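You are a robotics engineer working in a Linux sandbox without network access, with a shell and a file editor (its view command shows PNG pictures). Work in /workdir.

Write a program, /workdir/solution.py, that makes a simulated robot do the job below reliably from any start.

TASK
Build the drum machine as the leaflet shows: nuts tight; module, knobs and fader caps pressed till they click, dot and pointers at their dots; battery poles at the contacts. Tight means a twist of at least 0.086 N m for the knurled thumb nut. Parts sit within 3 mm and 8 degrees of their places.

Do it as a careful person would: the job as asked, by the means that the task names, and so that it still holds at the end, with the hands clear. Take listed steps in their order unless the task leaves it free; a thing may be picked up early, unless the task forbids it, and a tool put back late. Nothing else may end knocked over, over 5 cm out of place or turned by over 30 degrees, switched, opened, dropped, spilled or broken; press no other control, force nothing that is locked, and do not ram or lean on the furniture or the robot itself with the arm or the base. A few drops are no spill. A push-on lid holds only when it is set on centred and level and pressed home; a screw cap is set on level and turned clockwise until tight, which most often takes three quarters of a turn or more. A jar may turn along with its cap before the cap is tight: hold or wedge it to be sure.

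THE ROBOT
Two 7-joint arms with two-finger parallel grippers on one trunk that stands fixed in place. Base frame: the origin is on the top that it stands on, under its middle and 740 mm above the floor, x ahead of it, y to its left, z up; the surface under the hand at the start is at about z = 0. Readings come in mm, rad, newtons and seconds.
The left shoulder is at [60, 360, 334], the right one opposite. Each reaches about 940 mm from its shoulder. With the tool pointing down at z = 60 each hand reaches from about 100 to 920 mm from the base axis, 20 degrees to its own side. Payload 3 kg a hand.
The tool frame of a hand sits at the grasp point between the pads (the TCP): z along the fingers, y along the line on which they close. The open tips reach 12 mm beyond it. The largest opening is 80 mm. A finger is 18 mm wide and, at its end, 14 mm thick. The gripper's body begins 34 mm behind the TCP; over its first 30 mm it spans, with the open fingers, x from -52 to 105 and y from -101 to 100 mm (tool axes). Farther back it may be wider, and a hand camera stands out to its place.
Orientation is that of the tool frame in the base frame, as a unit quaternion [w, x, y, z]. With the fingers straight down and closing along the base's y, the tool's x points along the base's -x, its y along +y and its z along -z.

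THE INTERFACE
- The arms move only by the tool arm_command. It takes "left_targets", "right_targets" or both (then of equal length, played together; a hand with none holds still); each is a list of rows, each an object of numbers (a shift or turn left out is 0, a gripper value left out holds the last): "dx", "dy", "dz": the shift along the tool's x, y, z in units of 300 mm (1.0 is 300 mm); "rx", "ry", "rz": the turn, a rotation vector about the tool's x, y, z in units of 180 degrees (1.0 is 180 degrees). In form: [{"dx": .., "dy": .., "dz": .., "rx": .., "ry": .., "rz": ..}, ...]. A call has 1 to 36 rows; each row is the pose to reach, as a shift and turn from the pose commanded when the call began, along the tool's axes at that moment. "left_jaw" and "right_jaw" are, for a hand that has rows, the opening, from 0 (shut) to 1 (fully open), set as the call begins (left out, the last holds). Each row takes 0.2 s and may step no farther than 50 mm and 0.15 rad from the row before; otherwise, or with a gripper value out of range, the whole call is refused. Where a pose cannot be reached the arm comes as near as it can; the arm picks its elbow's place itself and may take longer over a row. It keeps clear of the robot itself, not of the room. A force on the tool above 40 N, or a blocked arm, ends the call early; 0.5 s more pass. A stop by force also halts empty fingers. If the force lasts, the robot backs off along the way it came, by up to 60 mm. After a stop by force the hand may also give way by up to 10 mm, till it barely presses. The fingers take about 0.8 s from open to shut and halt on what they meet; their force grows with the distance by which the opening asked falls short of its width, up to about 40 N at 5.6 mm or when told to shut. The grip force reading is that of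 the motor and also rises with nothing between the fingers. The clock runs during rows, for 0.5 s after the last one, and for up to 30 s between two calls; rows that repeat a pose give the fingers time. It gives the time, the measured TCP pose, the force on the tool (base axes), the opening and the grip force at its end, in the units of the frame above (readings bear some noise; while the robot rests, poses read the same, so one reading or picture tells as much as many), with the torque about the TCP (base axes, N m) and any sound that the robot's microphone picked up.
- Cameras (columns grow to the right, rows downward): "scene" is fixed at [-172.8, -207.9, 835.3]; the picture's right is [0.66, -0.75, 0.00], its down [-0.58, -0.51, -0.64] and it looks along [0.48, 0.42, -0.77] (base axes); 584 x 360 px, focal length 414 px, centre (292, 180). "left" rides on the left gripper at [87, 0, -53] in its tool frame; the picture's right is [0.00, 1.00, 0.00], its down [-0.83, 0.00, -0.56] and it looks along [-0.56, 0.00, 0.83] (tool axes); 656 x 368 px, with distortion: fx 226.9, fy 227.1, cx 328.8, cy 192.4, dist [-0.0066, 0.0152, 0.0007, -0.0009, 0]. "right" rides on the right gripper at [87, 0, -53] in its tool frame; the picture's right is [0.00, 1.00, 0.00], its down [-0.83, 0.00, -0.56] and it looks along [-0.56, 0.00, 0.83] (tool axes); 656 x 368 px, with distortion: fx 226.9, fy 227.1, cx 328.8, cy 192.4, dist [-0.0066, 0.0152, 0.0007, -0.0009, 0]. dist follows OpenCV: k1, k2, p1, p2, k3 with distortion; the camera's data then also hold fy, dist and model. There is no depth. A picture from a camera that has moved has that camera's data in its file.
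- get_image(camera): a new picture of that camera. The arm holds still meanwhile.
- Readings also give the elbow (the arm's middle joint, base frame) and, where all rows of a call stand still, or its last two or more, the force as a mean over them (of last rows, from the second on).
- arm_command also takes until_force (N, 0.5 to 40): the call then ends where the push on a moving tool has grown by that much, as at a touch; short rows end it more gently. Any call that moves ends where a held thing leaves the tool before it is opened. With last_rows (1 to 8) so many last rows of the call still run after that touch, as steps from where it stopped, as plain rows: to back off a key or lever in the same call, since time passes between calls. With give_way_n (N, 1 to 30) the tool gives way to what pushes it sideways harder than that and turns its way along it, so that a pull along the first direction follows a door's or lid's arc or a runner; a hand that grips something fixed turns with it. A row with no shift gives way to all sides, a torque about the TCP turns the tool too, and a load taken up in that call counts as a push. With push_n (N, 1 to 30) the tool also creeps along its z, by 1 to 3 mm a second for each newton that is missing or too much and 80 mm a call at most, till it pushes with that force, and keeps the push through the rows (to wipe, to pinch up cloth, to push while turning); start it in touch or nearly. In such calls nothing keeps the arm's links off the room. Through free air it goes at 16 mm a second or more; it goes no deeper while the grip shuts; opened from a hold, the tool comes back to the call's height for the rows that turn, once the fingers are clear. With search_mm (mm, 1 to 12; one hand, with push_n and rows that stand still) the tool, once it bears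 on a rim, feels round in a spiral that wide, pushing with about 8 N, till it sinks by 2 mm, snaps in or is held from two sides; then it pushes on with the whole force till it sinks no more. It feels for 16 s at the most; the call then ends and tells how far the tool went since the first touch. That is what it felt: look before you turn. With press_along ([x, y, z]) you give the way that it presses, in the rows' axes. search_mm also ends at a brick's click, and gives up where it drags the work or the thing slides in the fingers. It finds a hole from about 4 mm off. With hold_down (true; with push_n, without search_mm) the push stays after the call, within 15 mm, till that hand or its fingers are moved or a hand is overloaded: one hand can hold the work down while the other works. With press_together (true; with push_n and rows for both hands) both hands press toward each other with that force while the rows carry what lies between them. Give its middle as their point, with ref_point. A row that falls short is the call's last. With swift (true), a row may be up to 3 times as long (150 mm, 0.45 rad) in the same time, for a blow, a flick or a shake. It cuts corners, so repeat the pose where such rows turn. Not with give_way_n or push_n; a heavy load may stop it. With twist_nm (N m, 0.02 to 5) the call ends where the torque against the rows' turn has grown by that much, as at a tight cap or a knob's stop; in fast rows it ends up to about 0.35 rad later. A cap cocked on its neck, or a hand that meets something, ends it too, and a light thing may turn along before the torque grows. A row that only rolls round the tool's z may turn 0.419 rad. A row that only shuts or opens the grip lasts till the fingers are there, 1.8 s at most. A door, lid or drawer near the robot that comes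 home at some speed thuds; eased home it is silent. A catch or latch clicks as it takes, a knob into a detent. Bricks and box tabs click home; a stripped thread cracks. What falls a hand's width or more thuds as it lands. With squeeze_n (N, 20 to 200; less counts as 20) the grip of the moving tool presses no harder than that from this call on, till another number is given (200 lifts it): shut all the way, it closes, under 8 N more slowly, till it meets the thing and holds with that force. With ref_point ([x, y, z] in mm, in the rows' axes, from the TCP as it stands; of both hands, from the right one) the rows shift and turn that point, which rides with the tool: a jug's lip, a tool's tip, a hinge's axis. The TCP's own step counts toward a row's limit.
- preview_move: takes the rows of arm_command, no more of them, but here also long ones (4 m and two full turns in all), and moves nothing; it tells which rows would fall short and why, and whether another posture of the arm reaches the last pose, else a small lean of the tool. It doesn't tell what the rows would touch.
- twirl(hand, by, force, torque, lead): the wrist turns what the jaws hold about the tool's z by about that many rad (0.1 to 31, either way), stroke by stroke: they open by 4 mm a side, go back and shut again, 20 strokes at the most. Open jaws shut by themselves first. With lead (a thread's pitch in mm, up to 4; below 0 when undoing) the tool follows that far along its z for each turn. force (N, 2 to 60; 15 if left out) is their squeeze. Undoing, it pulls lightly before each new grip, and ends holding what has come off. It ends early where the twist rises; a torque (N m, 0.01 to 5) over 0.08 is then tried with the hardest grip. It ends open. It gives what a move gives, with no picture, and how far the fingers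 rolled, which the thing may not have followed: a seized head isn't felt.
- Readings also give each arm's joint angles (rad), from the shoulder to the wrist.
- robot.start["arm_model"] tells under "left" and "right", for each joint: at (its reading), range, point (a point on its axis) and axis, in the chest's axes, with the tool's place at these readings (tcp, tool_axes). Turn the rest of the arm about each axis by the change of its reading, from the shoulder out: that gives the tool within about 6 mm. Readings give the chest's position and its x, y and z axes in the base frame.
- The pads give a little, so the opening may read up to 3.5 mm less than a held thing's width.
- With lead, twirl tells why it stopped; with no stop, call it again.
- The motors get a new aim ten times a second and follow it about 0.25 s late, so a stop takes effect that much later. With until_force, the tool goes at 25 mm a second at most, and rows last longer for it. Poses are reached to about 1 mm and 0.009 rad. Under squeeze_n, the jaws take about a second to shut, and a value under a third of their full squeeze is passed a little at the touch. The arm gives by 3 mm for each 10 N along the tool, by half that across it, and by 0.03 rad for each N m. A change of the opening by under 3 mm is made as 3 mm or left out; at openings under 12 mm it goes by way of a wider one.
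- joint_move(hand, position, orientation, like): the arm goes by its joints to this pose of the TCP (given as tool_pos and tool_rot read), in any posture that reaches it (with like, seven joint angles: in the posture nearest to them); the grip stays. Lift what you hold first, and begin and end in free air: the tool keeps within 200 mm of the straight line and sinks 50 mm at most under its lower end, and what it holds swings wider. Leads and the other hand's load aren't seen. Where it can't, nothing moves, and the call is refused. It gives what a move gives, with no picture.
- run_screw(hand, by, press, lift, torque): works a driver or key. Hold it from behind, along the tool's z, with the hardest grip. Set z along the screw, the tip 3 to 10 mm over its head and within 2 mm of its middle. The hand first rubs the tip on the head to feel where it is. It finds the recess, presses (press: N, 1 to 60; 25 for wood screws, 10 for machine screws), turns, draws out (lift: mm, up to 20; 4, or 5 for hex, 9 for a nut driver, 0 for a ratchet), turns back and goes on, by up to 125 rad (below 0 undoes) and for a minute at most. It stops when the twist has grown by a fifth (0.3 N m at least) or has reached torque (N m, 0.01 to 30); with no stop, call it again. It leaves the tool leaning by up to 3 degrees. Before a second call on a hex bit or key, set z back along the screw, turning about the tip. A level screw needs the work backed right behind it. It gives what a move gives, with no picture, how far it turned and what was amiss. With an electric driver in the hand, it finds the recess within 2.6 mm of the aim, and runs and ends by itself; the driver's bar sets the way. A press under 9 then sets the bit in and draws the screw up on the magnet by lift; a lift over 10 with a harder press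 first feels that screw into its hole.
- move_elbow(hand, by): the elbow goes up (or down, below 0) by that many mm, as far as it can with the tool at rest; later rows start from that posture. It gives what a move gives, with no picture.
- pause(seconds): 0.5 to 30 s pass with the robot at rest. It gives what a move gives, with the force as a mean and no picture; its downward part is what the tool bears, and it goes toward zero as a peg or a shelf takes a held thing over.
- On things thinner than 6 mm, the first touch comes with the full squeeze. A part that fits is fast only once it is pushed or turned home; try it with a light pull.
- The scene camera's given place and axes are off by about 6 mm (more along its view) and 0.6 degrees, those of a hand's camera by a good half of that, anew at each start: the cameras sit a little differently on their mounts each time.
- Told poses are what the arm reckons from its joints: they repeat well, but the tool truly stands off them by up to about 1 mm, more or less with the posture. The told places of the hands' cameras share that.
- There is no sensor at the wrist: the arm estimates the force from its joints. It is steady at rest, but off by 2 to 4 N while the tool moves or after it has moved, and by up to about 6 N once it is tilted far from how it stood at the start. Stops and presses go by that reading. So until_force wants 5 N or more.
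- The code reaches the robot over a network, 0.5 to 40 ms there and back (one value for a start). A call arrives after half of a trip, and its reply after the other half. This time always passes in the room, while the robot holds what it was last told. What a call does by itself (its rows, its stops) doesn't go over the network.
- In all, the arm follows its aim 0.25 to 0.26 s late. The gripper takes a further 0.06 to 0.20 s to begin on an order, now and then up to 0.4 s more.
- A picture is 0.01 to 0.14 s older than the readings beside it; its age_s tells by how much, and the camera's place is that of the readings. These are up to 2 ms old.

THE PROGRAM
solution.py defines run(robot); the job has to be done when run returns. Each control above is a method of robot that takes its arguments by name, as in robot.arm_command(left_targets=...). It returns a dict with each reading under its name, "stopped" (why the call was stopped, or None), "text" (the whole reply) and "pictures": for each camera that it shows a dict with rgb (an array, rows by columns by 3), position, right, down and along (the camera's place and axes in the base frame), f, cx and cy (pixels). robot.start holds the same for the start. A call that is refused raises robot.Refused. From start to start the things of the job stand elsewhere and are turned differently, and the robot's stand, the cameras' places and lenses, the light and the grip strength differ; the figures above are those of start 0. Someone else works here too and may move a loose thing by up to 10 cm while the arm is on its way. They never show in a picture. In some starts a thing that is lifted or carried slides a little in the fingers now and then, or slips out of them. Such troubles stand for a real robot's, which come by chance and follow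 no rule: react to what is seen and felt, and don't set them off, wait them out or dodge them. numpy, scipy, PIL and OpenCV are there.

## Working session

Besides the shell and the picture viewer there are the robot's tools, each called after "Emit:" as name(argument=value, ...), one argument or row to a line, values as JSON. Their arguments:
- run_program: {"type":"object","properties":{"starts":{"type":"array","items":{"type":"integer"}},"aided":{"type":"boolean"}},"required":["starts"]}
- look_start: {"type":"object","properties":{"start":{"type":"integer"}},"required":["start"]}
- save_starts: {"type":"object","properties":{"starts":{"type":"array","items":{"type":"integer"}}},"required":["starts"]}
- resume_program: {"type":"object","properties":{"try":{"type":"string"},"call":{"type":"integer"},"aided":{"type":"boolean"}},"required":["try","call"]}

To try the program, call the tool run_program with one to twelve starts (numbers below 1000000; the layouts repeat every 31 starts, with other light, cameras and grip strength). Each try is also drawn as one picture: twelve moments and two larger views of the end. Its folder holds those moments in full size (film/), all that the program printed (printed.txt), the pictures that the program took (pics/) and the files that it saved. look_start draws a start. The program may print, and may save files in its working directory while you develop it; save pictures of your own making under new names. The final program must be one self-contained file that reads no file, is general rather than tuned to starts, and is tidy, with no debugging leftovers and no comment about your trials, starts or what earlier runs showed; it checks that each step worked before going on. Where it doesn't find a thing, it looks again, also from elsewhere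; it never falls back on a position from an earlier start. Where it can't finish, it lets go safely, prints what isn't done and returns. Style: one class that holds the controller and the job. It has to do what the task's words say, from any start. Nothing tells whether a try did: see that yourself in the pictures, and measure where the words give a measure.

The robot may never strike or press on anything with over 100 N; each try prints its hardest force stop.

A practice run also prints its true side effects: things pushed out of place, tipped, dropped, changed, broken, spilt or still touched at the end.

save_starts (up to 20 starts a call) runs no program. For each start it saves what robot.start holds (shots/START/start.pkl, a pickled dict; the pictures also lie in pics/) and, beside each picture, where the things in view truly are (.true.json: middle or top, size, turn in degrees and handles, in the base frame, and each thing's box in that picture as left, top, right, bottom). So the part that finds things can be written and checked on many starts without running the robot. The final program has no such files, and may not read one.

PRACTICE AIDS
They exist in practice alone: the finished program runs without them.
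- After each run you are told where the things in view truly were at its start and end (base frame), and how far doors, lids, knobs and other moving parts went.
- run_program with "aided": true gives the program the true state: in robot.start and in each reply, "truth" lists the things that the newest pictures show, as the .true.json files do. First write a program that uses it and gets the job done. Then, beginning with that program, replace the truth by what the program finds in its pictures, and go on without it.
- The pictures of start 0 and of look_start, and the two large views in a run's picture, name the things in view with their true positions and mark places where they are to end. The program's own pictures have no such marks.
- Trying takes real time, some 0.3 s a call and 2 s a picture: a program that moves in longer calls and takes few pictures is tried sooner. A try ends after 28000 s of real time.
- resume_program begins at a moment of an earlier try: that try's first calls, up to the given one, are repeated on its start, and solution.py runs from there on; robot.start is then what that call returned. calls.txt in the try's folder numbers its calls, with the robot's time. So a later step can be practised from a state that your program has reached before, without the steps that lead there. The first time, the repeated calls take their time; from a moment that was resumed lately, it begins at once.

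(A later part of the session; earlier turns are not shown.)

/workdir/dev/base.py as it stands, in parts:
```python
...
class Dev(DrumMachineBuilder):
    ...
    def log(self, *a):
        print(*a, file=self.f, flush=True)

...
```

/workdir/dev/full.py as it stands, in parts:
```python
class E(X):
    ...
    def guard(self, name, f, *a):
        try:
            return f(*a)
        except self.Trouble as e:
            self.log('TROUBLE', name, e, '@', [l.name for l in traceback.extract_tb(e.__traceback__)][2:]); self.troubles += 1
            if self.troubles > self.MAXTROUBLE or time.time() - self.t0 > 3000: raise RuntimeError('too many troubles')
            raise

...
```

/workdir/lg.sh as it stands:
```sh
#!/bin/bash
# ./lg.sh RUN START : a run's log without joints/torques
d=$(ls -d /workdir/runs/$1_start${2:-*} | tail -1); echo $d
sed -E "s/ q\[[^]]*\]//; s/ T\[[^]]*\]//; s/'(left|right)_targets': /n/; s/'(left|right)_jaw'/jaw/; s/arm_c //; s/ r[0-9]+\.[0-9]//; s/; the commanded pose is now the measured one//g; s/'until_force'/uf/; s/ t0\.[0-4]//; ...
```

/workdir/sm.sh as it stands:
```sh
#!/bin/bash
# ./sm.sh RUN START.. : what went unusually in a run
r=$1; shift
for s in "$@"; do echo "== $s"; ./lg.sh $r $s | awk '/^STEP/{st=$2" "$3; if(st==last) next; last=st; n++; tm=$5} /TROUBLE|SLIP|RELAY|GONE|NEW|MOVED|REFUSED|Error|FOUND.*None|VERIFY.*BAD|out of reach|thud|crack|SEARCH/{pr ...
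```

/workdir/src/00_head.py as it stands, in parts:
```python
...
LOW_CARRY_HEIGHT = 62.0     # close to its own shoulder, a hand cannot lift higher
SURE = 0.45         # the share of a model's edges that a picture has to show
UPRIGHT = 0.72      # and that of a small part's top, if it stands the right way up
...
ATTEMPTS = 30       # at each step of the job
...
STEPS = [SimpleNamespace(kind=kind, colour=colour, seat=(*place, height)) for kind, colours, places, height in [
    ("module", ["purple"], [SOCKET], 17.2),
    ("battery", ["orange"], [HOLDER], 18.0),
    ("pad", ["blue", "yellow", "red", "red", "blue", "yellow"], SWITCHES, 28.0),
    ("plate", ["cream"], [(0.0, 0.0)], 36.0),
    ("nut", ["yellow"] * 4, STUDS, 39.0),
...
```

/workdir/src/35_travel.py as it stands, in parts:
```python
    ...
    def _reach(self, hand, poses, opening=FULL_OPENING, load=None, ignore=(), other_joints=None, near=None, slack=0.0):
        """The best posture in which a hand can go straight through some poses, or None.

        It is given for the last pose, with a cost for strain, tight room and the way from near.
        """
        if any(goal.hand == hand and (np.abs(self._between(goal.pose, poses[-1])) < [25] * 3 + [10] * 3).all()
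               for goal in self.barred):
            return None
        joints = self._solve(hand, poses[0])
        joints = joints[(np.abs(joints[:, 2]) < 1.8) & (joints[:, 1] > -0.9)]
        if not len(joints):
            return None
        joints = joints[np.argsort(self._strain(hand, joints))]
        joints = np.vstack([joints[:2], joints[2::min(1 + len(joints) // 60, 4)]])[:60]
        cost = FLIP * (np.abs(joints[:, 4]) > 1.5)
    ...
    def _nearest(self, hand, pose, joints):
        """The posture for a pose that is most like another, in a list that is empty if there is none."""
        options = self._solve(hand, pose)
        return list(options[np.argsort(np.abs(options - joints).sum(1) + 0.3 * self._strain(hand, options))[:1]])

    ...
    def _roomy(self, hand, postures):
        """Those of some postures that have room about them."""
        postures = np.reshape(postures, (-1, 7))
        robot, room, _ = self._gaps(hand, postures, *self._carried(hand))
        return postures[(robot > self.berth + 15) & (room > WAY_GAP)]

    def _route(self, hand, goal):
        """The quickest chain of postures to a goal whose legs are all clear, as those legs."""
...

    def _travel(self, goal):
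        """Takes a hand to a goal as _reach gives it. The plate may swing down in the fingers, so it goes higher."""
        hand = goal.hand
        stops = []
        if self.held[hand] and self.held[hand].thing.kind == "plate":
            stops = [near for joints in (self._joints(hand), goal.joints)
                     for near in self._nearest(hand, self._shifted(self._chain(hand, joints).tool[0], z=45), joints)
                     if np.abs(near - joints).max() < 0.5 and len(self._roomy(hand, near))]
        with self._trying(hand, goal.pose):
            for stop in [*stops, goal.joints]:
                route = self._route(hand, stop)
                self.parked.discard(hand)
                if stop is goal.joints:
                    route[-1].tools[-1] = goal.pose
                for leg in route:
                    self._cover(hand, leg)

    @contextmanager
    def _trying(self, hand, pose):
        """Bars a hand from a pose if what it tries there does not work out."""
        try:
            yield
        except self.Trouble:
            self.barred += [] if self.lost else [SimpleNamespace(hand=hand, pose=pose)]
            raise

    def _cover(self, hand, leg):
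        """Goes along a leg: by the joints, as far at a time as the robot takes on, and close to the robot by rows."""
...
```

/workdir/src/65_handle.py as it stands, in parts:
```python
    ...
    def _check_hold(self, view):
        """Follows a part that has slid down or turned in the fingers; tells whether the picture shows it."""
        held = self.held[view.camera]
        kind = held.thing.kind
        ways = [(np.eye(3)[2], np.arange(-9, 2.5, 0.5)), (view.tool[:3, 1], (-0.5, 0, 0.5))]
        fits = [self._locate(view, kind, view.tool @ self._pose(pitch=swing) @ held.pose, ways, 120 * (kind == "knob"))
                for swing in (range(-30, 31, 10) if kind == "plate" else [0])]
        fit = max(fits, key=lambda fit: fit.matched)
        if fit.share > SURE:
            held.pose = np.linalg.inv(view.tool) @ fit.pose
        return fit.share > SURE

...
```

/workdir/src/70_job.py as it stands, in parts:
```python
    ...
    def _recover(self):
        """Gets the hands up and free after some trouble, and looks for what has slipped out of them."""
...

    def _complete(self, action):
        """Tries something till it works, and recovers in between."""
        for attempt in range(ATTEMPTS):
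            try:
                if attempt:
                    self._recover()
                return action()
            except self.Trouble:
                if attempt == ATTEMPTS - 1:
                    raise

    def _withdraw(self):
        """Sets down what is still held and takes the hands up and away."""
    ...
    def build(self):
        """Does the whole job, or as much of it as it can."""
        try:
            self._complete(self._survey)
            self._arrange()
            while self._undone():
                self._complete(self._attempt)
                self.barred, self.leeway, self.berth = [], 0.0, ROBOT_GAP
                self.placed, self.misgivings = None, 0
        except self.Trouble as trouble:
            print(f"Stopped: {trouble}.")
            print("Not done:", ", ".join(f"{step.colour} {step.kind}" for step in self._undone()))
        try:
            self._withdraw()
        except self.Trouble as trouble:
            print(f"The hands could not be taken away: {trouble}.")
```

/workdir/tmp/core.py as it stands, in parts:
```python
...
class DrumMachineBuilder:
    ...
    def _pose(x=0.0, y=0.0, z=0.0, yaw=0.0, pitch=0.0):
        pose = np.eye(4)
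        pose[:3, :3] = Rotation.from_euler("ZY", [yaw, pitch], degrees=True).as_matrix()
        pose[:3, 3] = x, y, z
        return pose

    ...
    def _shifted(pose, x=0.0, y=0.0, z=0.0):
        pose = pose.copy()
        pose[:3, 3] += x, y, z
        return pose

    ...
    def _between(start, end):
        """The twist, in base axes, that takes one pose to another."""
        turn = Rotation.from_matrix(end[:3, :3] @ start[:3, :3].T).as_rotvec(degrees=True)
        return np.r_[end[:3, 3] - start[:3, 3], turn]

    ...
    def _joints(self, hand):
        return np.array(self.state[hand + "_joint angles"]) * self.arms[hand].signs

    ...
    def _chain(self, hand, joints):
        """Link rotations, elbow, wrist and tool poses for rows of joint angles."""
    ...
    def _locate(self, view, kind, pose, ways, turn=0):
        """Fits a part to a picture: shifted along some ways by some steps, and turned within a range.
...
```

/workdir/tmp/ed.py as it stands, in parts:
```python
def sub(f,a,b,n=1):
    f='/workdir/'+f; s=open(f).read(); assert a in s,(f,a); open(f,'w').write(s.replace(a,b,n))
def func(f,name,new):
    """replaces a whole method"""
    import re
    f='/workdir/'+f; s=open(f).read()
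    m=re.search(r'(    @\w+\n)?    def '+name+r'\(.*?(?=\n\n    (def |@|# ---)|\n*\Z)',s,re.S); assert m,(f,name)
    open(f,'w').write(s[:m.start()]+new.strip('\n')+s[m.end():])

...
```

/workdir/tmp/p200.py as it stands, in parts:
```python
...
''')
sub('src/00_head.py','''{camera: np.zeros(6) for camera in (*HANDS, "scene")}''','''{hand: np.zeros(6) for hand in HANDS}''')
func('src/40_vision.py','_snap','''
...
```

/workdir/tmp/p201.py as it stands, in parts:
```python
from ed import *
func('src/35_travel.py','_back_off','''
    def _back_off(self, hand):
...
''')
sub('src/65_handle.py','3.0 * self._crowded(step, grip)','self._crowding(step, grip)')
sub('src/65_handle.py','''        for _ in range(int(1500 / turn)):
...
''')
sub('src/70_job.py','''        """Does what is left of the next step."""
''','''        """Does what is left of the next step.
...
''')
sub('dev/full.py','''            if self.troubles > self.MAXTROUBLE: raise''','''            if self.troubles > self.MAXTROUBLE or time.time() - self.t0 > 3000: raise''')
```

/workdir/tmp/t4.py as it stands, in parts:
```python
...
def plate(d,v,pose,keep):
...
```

```bash
cd /workdir/tmp && cat > p202.py <<'EOF'
from ed import *
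func('src/35_travel.py','_travel','''
    def _travel(self, goal):
        """Takes a hand to a goal as _reach gives it. The plate may swing down in the fingers, so it stays higher."""
        hand = goal.hand
        stops = [goal]
        if self.held[hand] and self.held[hand].thing.kind == "plate":
            stops = self._above(hand, self._joints(hand)) + (self._above(hand, goal.joints) or stops)
        with self._trying(hand, goal.pose):
            for stop in stops:
                route = self._route(hand, stop.joints)
                route[-1].tools[-1] = stop.pose
                self.parked.discard(hand)
                for leg in route:
                    self._cover(hand, leg)

    def _above(self, hand, joints):
        """The goal at the plate's height over a posture, in a list that is empty if there is none or no need."""
        pose = self._chain(hand, joints).tool[0]
        rise = PLATE_HEIGHT - pose[2, 3]
        pose = self._shifted(pose, z=rise)
        return [SimpleNamespace(joints=near, pose=pose) for near in self._nearest(hand, pose, joints)
                if rise > 5 and np.abs(near - joints).max() < 0.5 and len(self._roomy(hand, near))]
''')
sub('src/00_head.py','''SURE = 0.45''','''PLATE_HEIGHT = 137.0    # of the tool that carries the plate
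SURE = 0.45''')
sub('src/35_travel.py','''        if any(goal.hand == hand and (np.abs(self._between(goal.pose, poses[-1])) < [25] * 3 + [10] * 3).all()
''','''        if any(goal.hand == hand and (np.abs(self._between(goal.pose, poses[-1])) < [25, 25, 50, 10, 10, 10]).all()
''')
sub('src/65_handle.py','''        fits = [self._locate(view, kind, view.tool @ self._pose(pitch=swing) @ held.pose, ways, 120 * (kind == "knob"))
                for swing in (range(-30, 31, 10) if kind == "plate" else [0])]
''','''        slips = product(range(-35, 36, 7), (0, 4, 8)) if kind == "plate" else [(0, 0)]
        fits = [self._locate(view, kind, view.tool @ self._pose(pitch=swing) @ self._pose(z=slide) @ held.pose,
                             ways, 120 * (kind == "knob")) for swing, slide in slips]
''')
func('src/70_job.py','_complete','''
    def _complete(self, action):
        """Tries something till it works, and recovers in between. A fit that breaks down counts as trouble."""
        for attempt in range(ATTEMPTS):
            try:
                if attempt:
                    self._recover()
                return action()
            except (self.Trouble, ValueError, cv2.error):
                if attempt == ATTEMPTS - 1:
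                    raise
''')
sub('src/70_job.py','''        except self.Trouble as trouble:
            print(f"Stopped: {trouble}.")''','''        except Exception as trouble:
            print(f"Stopped: {trouble}.")''')
sub('dev/full.py','''        except self.Trouble as e:
            self.log('TROUBLE', name''','''        except (ValueError, cv2.error, TypeError, IndexError, AttributeError, KeyError):
            self.log('Error', traceback.format_exc()); raise
        except self.Trouble as e:
            self.log('TROUBLE', name''')
EOF
python3 p202.py && cd .. && cat > dev/e23.py <<'EOF'


class E23(E):
    """Only the plate."""

    def _arrange(self):
        self.steps = STEPS[8:9]


JOB = E23
EOF
./build.sh dev/xlib.py dev/full.py dev/e23.py; grep -n "_on_seat\|_withdraw" src/*.py | head -20; python3 -c "print([(s,s%31) for s in (279,280,281,289,294,297,302,306)])"
```

```text
2543 solution.py
src/60_watch.py:110:    def _on_seat(self, view, step):
src/70_job.py:87:        pose = self._on_seat(view, step)
src/70_job.py:111:        pose = self._on_seat(view, step)
src/70_job.py:191:    def _withdraw(self):
src/70_job.py:215:            self._withdraw()
[(279, 0), (280, 1), (281, 2), (289, 10), (294, 15), (297, 18), (302, 23), (306, 27)]
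```

Emit:
run_program(
  starts=[279,280,281,289,294,297,302,306],
  aided=true,
)

```text
start 279: the program ran to its end; ended at 367 s after 234 calls; force stops 0; side effects: none; picture: runs/050_start279/film.png
truly, at the start (base frame, mm): drum machine case middle [320.0, 281.0, 26.0], turned -90.0 degrees; square battery middle [466.0, 357.0, 9.0], turned -48.0 degrees; red drum pad middle [259.0, 19.0, 9.0], turned 81.0 degrees; blue drum pad middle [134.0, 75.0, 9.0], turned -90.0 degrees; yellow drum pad middle [350.0, 106.0, 9.0], turned -10.0 degrees; blue drum pad middle [478.0, -61.0, 9.0], turned 114.0 degrees; yellow drum pad middle [128.0, 146.0, 9.0], turned -118.0 degrees; red drum pad middle [143.0, -26.0, 9.0], turned 173.0 degrees; face plate middle [210.0, 562.0, 9.0], turned -28.0 degrees; sound module middle [442.0, 704.0, 8.0], turned 118.0 degrees; knurled thumb nut middle [478.0, 62.0, 6.0], turned -100.0 degrees; knurled thumb nut middle [558.0, -19.0, 6.0], turned -24.0 degrees; knurled thumb nut middle [450.0, 165.0, 6.0], turned 102.0 degrees; black pointer knob middle [485.0, 108.0, 9.0], turned -103.0 degrees; teal pointer knob middle [371.0, 33.0, 9.0], turned -67.0 degrees; black pointer knob middle [293.0, 100.0, 9.0], turned -73.0 degrees
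truly, at the end (base frame, mm): drum machine case middle [320.0, 281.0, 26.0], turned -90.0 degrees; square battery middle [466.0, 357.0, 9.0], turned -48.0 degrees; red drum pad middle [259.0, 19.0, 9.0], turned 81.0 degrees; blue drum pad middle [134.0, 75.0, 9.0], turned -90.0 degrees; yellow drum pad middle [350.0, 106.0, 9.0], turned -10.0 degrees; blue drum pad middle [478.0, -61.0, 9.0], turned 114.0 degrees; yellow drum pad middle [128.0, 146.0, 9.0], turned -118.0 degrees; red drum pad middle [143.0, -26.0, 9.0], turned 173.0 degrees; face plate middle [321.0, 281.0, 45.0], turned -90.0 degrees; sound module middle [442.0, 704.0, 8.0], turned 118.0 degrees; knurled thumb nut middle [478.0, 62.0, 6.0], turned -100.0 degrees; knurled thumb nut middle [181.0, -122.0, 6.0], turned 113.0 degrees; knurled thumb nut middle [558.0, -19.0, 6.0], turned -24.0 degrees; knurled thumb nut middle [450.0, 165.0, 6.0], turned 102.0 degrees; black pointer knob middle [485.0, 108.0, 9.0], turned -103.0 degrees; teal pointer knob middle [371.0, 33.0, 9.0], turned -67.0 degrees

start 280: the program ran to its end; ended at 172 s after 98 calls; force stops 0; side effects: none; picture: runs/050_start280/film.png
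truly, at the start (base frame, mm): drum machine case middle [320.0, 85.0, 26.0], turned -90.0 degrees; square battery middle [468.0, 160.0, 9.0], turned 79.0 degrees; red drum pad middle [150.0, -36.0, 9.0], turned 155.0 degrees; blue drum pad middle [229.0, -85.0, 9.0], turned 13.0 degrees; yellow drum pad middle [518.0, -175.0, 9.0], turned 88.0 degrees; blue drum pad middle [479.0, -86.0, 9.0], turned 129.0 degrees; yellow drum pad middle [599.0, -252.0, 9.0], turned 142.0 degrees; red drum pad middle [213.0, -248.0, 9.0], turned 97.0 degrees; face plate middle [278.0, 417.0, 9.0], turned 122.0 degrees; sound module middle [449.0, 499.0, 8.0], turned -176.0 degrees; knurled thumb nut middle [459.0, 62.0, 6.0], turned 128.0 degrees; knurled thumb nut middle [178.0, 74.0, 6.0], turned 30.0 degrees; knurled thumb nut middle [113.0, -218.0, 6.0], turned 116.0 degrees; knurled thumb nut middle [253.0, -150.0, 6.0], turned 23.0 degrees; black pointer knob middle [318.0, -93.0, 9.0], turned -45.0 degrees; teal pointer knob middle [324.0, -174.0, 9.0], turned -113.0 degrees
truly, at the end (base frame, mm): drum machine case middle [320.0, 85.0, 26.0], turned -90.0 degrees; square battery middle [468.0, 160.0, 9.0], turned 79.0 degrees; red drum pad middle [150.0, -36.0, 9.0], turned 155.0 degrees; blue drum pad middle [229.0, -85.0, 9.0], turned 13.0 degrees; yellow drum pad middle [518.0, -175.0, 9.0], turned 88.0 degrees; blue drum pad middle [479.0, -86.0, 9.0], turned 129.0 degrees; yellow drum pad middle [599.0, -252.0, 9.0], turned 142.0 degrees; red drum pad middle [213.0, -248.0, 9.0], turned 97.0 degrees; face plate middle [320.0, 86.0, 45.0], turned -90.0 degrees; sound module middle [449.0, 499.0, 8.0], turned -176.0 degrees; knurled thumb nut middle [459.0,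 62.0, 6.0], turned 128.0 degrees; knurled thumb nut middle [178.0, 74.0, 6.0], turned 30.0 degrees; knurled thumb nut middle [113.0, -218.0, 6.0], turned 116.0 degrees; knurled thumb nut middle [253.0, -150.0, 6.0], turned 23.0 degrees; black pointer knob middle [318.0, -93.0, 9.0], turned -45.0 degrees; teal pointer knob middle [324.0, -174.0, 9.0], turned -113.0 degrees

start 281: the program ran to its end; ended at 216 s after 144 calls; force stops 0; side effects: none; picture: runs/050_start281/film.png
truly, at the start (base frame, mm): drum machine case middle [320.0, 285.0, 26.0], turned -90.0 degrees; square battery middle [466.0, 277.0, 9.0], turned -26.0 degrees; red drum pad middle [480.0, -2.0, 9.0], turned -119.0 degrees; blue drum pad middle [133.0, 79.0, 9.0], turned 62.0 degrees; yellow drum pad middle [109.0, 195.0, 9.0], turned -173.0 degrees; blue drum pad middle [333.0, 44.0, 9.0], turned 121.0 degrees; yellow drum pad middle [198.0, 127.0, 9.0], turned 163.0 degrees; red drum pad middle [488.0, 209.0, 9.0], turned 108.0 degrees; face plate middle [171.0, 625.0, 9.0], turned 91.0 degrees; sound module middle [438.0, 534.0, 8.0], turned -94.0 degrees; knurled thumb nut middle [186.0, 197.0, 6.0], turned -57.0 degrees; knurled thumb nut middle [596.0, 23.0, 6.0], turned -39.0 degrees; knurled thumb nut middle [504.0, 126.0, 6.0], turned 87.0 degrees; knurled thumb nut middle [188.0, 239.0, 6.0], turned -163.0 degrees; black pointer knob middle [395.0, 124.0, 9.0], turned -80.0 degrees; teal pointer knob middle [360.0, -9.0, 9.0], turned 43.0 degrees
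truly, at the end (base frame, mm): drum machine case middle [320.0, 285.0, 26.0], turned -90.0 degrees; square battery middle [466.0, 277.0, 9.0], turned -26.0 degrees; red drum pad middle [480.0, -2.0, 9.0], turned -119.0 degrees; blue drum pad middle [133.0, 79.0, 9.0], turned 62.0 degrees; yellow drum pad middle [109.0, 195.0, 9.0], turned -173.0 degrees; blue drum pad middle [333.0, 44.0, 9.0], turned 121.0 degrees; yellow drum pad middle [198.0, 127.0, 9.0], turned 163.0 degrees; red drum pad middle [488.0, 209.0, 9.0], turned 108.0 degrees; face plate middle [320.0, 286.0, 45.0], turned -90.0 degrees; sound module middle [438.0, 534.0, 8.0], turned -94.0 degrees; knurled thumb nut middle [186.0, 197.0, 6.0], turned -57.0 degrees; knurled thumb nut middle [596.0, 23.0, 6.0], turned -39.0 degrees; knurled thumb nut middle [504.0, 126.0, 6.0], turned 87.0 degrees; knurled thumb nut middle [188.0, 239.0, 6.0], turned -163.0 degrees; black pointer knob middle [395.0, 124.0, 9.0], turned -80.0 degrees; teal pointer knob middle [360.0, -9.0, 9.0], turned 43.0 degrees

start 289: the program ran to its end; ended at 218 s after 137 calls; force stops 0; side effects: none; picture: runs/050_start289/film.png
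truly, at the start (base frame, mm): drum machine case middle [320.0, 285.0, 26.0], turned -90.0 degrees; square battery middle [523.0, 607.0, 9.0], turned -30.0 degrees; red drum pad middle [310.0, 64.0, 9.0], turned -24.0 degrees; blue drum pad middle [74.0, 154.0, 9.0], turned -9.0 degrees; yellow drum pad middle [154.0, 107.0, 9.0], turned -3.0 degrees; blue drum pad middle [218.0, -43.0, 9.0], turned 171.0 degrees; yellow drum pad middle [159.0, 187.0, 9.0], turned -73.0 degrees; red drum pad middle [489.0, 322.0, 9.0], turned 159.0 degrees; face plate middle [240.0, 569.0, 9.0], turned 141.0 degrees; sound module middle [417.0, 488.0, 8.0], turned 105.0 degrees; knurled thumb nut middle [452.0, -86.0, 6.0], turned -156.0 degrees; knurled thumb nut middle [373.0, 135.0, 6.0], turned -78.0 degrees; knurled thumb nut middle [268.0, -62.0, 6.0], turned -179.0 degrees; knurled thumb nut middle [511.0, -7.0, 6.0], turned 6.0 degrees; black pointer knob middle [465.0, 199.0, 9.0], turned -71.0 degrees; teal pointer knob middle [378.0, 47.0, 9.0], turned 33.0 degrees
truly, at the end (base frame, mm): drum machine case middle [320.0, 285.0, 26.0], turned -90.0 degrees; square battery middle [523.0, 607.0, 9.0], turned -30.0 degrees; red drum pad middle [310.0, 64.0, 9.0], turned -24.0 degrees; blue drum pad middle [74.0, 154.0, 9.0], turned -9.0 degrees; yellow drum pad middle [154.0, 107.0, 9.0], turned -3.0 degrees; blue drum pad middle [218.0, -43.0, 9.0], turned 171.0 degrees; yellow drum pad middle [159.0, 187.0, 9.0], turned -73.0 degrees; red drum pad middle [489.0, 322.0, 9.0], turned 159.0 degrees; face plate middle [320.0, 285.0, 45.0], turned -90.0 degrees; sound module middle [417.0, 488.0, 8.0], turned 105.0 degrees; knurled thumb nut middle [452.0, -86.0, 6.0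], turned -156.0 degrees; knurled thumb nut middle [373.0, 135.0, 6.0], turned -78.0 degrees; knurled thumb nut middle [268.0, -62.0, 6.0], turned -179.0 degrees; knurled thumb nut middle [511.0, -7.0, 6.0], turned 6.0 degrees; black pointer knob middle [465.0, 199.0, 9.0], turned -71.0 degrees; teal pointer knob middle [378.0, 47.0, 9.0], turned 33.0 degrees

start 294: the program ran to its end; ended at 172 s after 99 calls; force stops 0; side effects: none; picture: runs/050_start294/film.png
truly, at the start (base frame, mm): drum machine case middle [307.0, 95.0, 26.0], turned -90.0 degrees; square battery middle [451.0, 268.0, 9.0], turned -38.0 degrees; red drum pad middle [358.0, -72.0, 9.0], turned 113.0 degrees; blue drum pad middle [483.0, -173.0, 9.0], turned -80.0 degrees; yellow drum pad middle [191.0, -89.0, 9.0], turned -99.0 degrees; blue drum pad middle [113.0, -211.0, 9.0], turned -172.0 degrees; yellow drum pad middle [445.0, 132.0, 9.0], turned -104.0 degrees; red drum pad middle [126.0, 34.0, 9.0], turned -49.0 degrees; face plate middle [288.0, 390.0, 9.0], turned 84.0 degrees; sound module middle [442.0, 362.0, 8.0], turned 86.0 degrees; knurled thumb nut middle [210.0, -149.0, 6.0], turned -117.0 degrees; knurled thumb nut middle [383.0, -262.0, 6.0], turned 138.0 degrees; knurled thumb nut middle [605.0, -278.0, 6.0], turned -87.0 degrees; knurled thumb nut middle [450.0, -235.0, 6.0], turned 31.0 degrees; black pointer knob middle [493.0, -76.0, 9.0], turned 149.0 degrees; teal pointer knob middle [418.0, -64.0, 9.0], turned -117.0 degrees
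truly, at the end (base frame, mm): drum machine case middle [307.0, 95.0, 26.0], turned -90.0 degrees; square battery middle [451.0, 268.0, 9.0], turned -38.0 degrees; red drum pad middle [358.0, -72.0, 9.0], turned 113.0 degrees; blue drum pad middle [483.0, -173.0, 9.0], turned -80.0 degrees; yellow drum pad middle [191.0, -89.0, 9.0], turned -99.0 degrees; blue drum pad middle [113.0, -211.0, 9.0], turned -172.0 degrees; yellow drum pad middle [445.0, 132.0, 9.0], turned -104.0 degrees; red drum pad middle [126.0, 34.0, 9.0], turned -49.0 degrees; face plate middle [307.0, 96.0, 45.0], turned -90.0 degrees; sound module middle [442.0, 362.0, 8.0], turned 86.0 degrees; knurled thumb nut middle [210.0, -149.0, 6.0], turned -117.0 degrees; knurled thumb nut middle [383.0, -262.0, 6.0], turned 138.0 degrees; knurled thumb nut middle [605.0, -278.0, 6.0], turned -87.0 degrees; knurled thumb nut middle [450.0, -235.0, 6.0], turned 31.0 degrees; black pointer knob middle [493.0, -76.0, 9.0], turned 149.0 degrees; teal pointer knob middle [418.0, -64.0, 9.0], turned -117.0 degrees

start 297: the program ran to its end; ended at 176 s after 101 calls; force stops 0; side effects: none; picture: runs/050_start297/film.png
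truly, at the start (base frame, mm): drum machine case middle [270.0, 85.0, 26.0], turned -90.0 degrees; square battery middle [452.0, 395.0, 9.0], turned 178.0 degrees; red drum pad middle [60.0, -123.0, 9.0], turned 53.0 degrees; blue drum pad middle [544.0, -242.0, 9.0], turned 167.0 degrees; yellow drum pad middle [97.0, 124.0, 9.0], turned -151.0 degrees; blue drum pad middle [339.0, -240.0, 9.0], turned 31.0 degrees; yellow drum pad middle [313.0, -109.0, 9.0], turned -108.0 degrees; red drum pad middle [414.0, 11.0, 9.0], turned 99.0 degrees; face plate middle [267.0, 401.0, 9.0], turned 93.0 degrees; sound module middle [441.0, 128.0, 8.0], turned 119.0 degrees; knurled thumb nut middle [83.0, -66.0, 6.0], turned 57.0 degrees; knurled thumb nut middle [249.0, -189.0, 6.0], turned -18.0 degrees; knurled thumb nut middle [152.0, -156.0, 6.0], turned 4.0 degrees; knurled thumb nut middle [186.0, -96.0, 6.0], turned 134.0 degrees; black pointer knob middle [377.0, -81.0, 9.0], turned 46.0 degrees; teal pointer knob middle [440.0, -164.0, 9.0], turned 123.0 degrees
truly, at the end (base frame, mm): drum machine case middle [270.0, 85.0, 26.0], turned -90.0 degrees; square battery middle [452.0, 395.0, 9.0], turned 178.0 degrees; red drum pad middle [60.0, -123.0, 9.0], turned 53.0 degrees; blue drum pad middle [544.0, -242.0, 9.0], turned 167.0 degrees; yellow drum pad middle [97.0, 124.0, 9.0], turned -151.0 degrees; blue drum pad middle [339.0, -240.0, 9.0], turned 31.0 degrees; yellow drum pad middle [313.0, -109.0, 9.0], turned -108.0 degrees; red drum pad middle [414.0, 11.0, 9.0], turned 99.0 degrees; face plate middle [270.0, 85.0, 45.0], turned -90.0 degrees; sound module middle [441.0, 128.0, 8.0], turned 119.0 degrees; knurled thumb nut middle [83.0, -66.0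, 6.0], turned 57.0 degrees; knurled thumb nut middle [249.0, -189.0, 6.0], turned -18.0 degrees; knurled thumb nut middle [152.0, -156.0, 6.0], turned 4.0 degrees; knurled thumb nut middle [186.0, -96.0, 6.0], turned 134.0 degrees; black pointer knob middle [377.0, -81.0, 9.0], turned 46.0 degrees; teal pointer knob middle [440.0, -164.0, 9.0], turned 123.0 degrees

start 302: the program ran to its end; ended at 168 s after 97 calls; force stops 0; side effects: none; picture: runs/050_start302/film.png
truly, at the start (base frame, mm): drum machine case middle [294.0, 64.0, 26.0], turned -89.0 degrees; square battery middle [459.0, 199.0, 9.0], turned -169.0 degrees; red drum pad middle [279.0, -139.0, 9.0], turned -32.0 degrees; blue drum pad middle [350.0, -166.0, 9.0], turned -23.0 degrees; yellow drum pad middle [263.0, -274.0, 9.0], turned -98.0 degrees; blue drum pad middle [182.0, -237.0, 9.0], turned -105.0 degrees; yellow drum pad middle [484.0, -208.0, 9.0], turned 51.0 degrees; face plate middle [275.0, 400.0, 9.0], turned -66.0 degrees; sound module middle [459.0, 353.0, 8.0], turned -177.0 degrees; knurled thumb nut middle [414.0, -178.0, 6.0], turned 145.0 degrees; knurled thumb nut middle [620.0, -165.0, 6.0], turned 95.0 degrees; black pointer knob middle [341.0, -106.0, 9.0], turned -89.0 degrees; teal pointer knob middle [368.0, -277.0, 9.0], turned -2.0 degrees; black pointer knob middle [444.0, -89.0, 9.0], turned -84.0 degrees; teal pointer knob middle [558.0, -243.0, 9.0], turned 21.0 degrees; fader cap middle [440.0, -6.0, 7.0], turned -102.0 degrees
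truly, at the end (base frame, mm): drum machine case middle [294.0, 64.0, 26.0], turned -89.0 degrees; square battery middle [459.0, 199.0, 9.0], turned -169.0 degrees; red drum pad middle [279.0, -139.0, 9.0], turned -32.0 degrees; blue drum pad middle [350.0, -166.0, 9.0], turned -23.0 degrees; yellow drum pad middle [263.0, -274.0, 9.0], turned -98.0 degrees; blue drum pad middle [182.0, -237.0, 9.0], turned -105.0 degrees; yellow drum pad middle [484.0, -208.0, 9.0], turned 51.0 degrees; red drum pad middle [129.0, -67.0, 9.0], turned -171.0 degrees; face plate middle [294.0, 63.0, 45.0], turned -89.0 degrees; sound module middle [459.0, 353.0, 8.0], turned -177.0 degrees; knurled thumb nut middle [154.0, 51.0, 6.0], turned 173.0 degrees; knurled thumb nut middle [414.0, -178.0, 6.0], turned 145.0 degrees; knurled thumb nut middle [142.0, -113.0, 6.0], turned 171.0 degrees; black pointer knob middle [341.0, -106.0, 9.0], turned -89.0 degrees; teal pointer knob middle [368.0, -277.0, 9.0], turned -2.0 degrees; black pointer knob middle [444.0, -89.0, 9.0], turned -84.0 degrees

start 306: the program ran to its end; ended at 167 s after 101 calls; force stops 0; side effects: none; picture: runs/050_start306/film.png
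truly, at the start (base frame, mm): drum machine case middle [320.0, 85.0, 26.0], turned -90.0 degrees; square battery middle [419.0, 336.0, 9.0], turned -167.0 degrees; red drum pad middle [129.0, 106.0, 9.0], turned -43.0 degrees; blue drum pad middle [488.0, -233.0, 9.0], turned 16.0 degrees; yellow drum pad middle [216.0, -95.0, 9.0], turned 137.0 degrees; blue drum pad middle [88.0, -182.0, 9.0], turned -93.0 degrees; yellow drum pad middle [70.0, -73.0, 9.0], turned -118.0 degrees; red drum pad middle [224.0, -162.0, 9.0], turned 63.0 degrees; face plate middle [255.0, 403.0, 9.0], turned -74.0 degrees; sound module middle [458.0, 220.0, 8.0], turned 125.0 degrees; knurled thumb nut middle [284.0, -180.0, 6.0], turned -130.0 degrees; knurled thumb nut middle [331.0, -275.0, 6.0], turned -63.0 degrees; knurled thumb nut middle [451.0, 89.0, 6.0], turned 45.0 degrees; knurled thumb nut middle [492.0, 132.0, 6.0], turned 4.0 degrees; black pointer knob middle [466.0, 10.0, 9.0], turned -63.0 degrees; teal pointer knob middle [359.0, -67.0, 9.0], turned -103.0 degrees
truly, at the end (base frame, mm): drum machine case middle [320.0, 85.0, 26.0], turned -90.0 degrees; square battery middle [419.0, 336.0, 9.0], turned -167.0 degrees; red drum pad middle [129.0, 106.0, 9.0], turned -43.0 degrees; blue drum pad middle [488.0, -233.0, 9.0], turned 16.0 degrees; yellow drum pad middle [216.0, -95.0, 9.0], turned 137.0 degrees; blue drum pad middle [88.0, -182.0, 9.0], turned -93.0 degrees; yellow drum pad middle [70.0, -73.0, 9.0], turned -118.0 degrees; red drum pad middle [224.0, -162.0, 9.0], turned 63.0 degrees; face plate middle [320.0, 86.0, 45.0], turned -90.0 degrees; sound module middle [458.0, 220.0, 8.0], turned 125.0 degrees; knurled thumb nut middle [284.0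, -180.0, 6.0], turned -130.0 degrees; knurled thumb nut middle [331.0, -275.0, 6.0], turned -63.0 degrees; knurled thumb nut middle [451.0, 89.0, 6.0], turned 45.0 degrees; knurled thumb nut middle [492.0, 132.0, 6.0], turned 4.0 degrees; black pointer knob middle [466.0, 10.0, 9.0], turned -63.0 degrees; teal pointer knob middle [359.0, -67.0, 9.0], turned -103.0 degrees
```

```bash
cd /workdir; W=190 ./sm.sh 050 279 280 281 289 294 297 302 306 | grep -v 'MOVED\|REFUSED joint' | sed -E 's/@.*//' | uniq -c; grep -h "HOLD plate\|INSERTED" runs/050_*/log.txt | cut -c1-120
```

```text
      1 == 279
      4 [] FOUND case None
      1 [0 plate] RELAY left plate
      1 last step 0 plate t293 real time 419 cpu 24 calls 227
      1 == 280
      1 [0 plate] RELAY right plate
      1 last step 0 plate t90 real time 217 cpu 15 calls 98
      1 == 281
      1 [0 plate] TROUBLE attempt the plate does not go into its seat 
      1 [0 plate] RELAY left plate
      1 [0 plate] TROUBLE attempt the plate has to be taken anew 
      1 last step 0 plate t88 real time 292 cpu 27 calls 126
      1 == 289
      1 [0 plate] TROUBLE attempt the plate slipped out of the fingers 
      1 [0 plate] SLIP plate from [240.6 572.22] at [385.5 82.6 146.4]
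      1 [0 plate] SEARCH ('plate', 'cream') [('left', np.float64(385.5), np.float64(82.6), 300.0)]
      1 [0 plate] RELAY left plate
      1 last step 0 plate t91 real time 284 cpu 28 calls 123
      1 == 294
      1 [0 plate] RELAY right plate
      1 [0 plate] NEW cap orange [438.89 278.29] 0.71
      1 last step 0 plate t89 real time 205 cpu 13 calls 99
      1 == 297
      1 [0 plate] RELAY right plate
      1 last step 0 plate t87 real time 219 cpu 14 calls 101
      1 == 302
      1 [0 plate] RELAY right plate
      1 last step 0 plate t90 real time 209 cpu 14 calls 97
      1 == 306
      1 [0 plate] RELAY right plate
      1 last step 0 plate t90 real time 210 cpu 15 calls 101
  HOLD plate [ 0.4  -0.18 -0.5   0.   -0.1   0.01] True
  INSERTED plate foot-rest -0.0 off [-0.1   0.38 -0.07  0.25  0.05 -0.03]
  HOLD plate [ 1.15  0.21 -0.02 -0.09 -0.09 -0.1 ] True
  INSERTED plate foot-rest 0.1 off [-0.66  0.5  -0.    0.09  0.12  0.16]
  HOLD plate [-0.44  0.4  -0.06  0.2  -0.21  0.02] True
  INSERTED plate foot-rest 10.6 off [ 0.44 -0.12 10.56 -0.03  0.01  0.08]
  HOLD plate [-0.34 -0.12 -0.15 -0.04  0.02  0.01] True
  INSERTED plate foot-rest 0.5 off [-0.57  0.46  0.41 -0.17  0.15 -0.08]
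  HOLD plate [ 0.21  0.72 -4.77 -0.01 -0.51 -0.  ] True
  INSERTED plate foot-rest 0.2 off [-0.17  0.31  0.35 -0.02 -0.21  0.1 ]
  HOLD plate [ 0.19 -1.11 -4.04  0.27 -0.1   0.16] True
  INSERTED plate foot-rest 0.4 off [0.16 0.42 0.36 0.06 0.05 0.09]
  HOLD plate [-0.08 -1.49 -0.19 -0.12  0.03 -0.01] True
  INSERTED plate foot-rest 0.2 off [ 0.07  0.42  0.24  0.03 -0.06  0.28]
  HOLD plate [-0.14  0.3  -0.02  0.02  0.05  0.04] True
  INSERTED plate foot-rest 0.2 off [0.14 0.05 0.1  0.07 0.13 0.13]
  HOLD plate [ 0.24  0.03  0.23  0.02 -0.07 -0.12] True
  INSERTED plate foot-rest -0.1 off [ 0.27  0.31 -0.1   0.04 -0.04  0.03]
```

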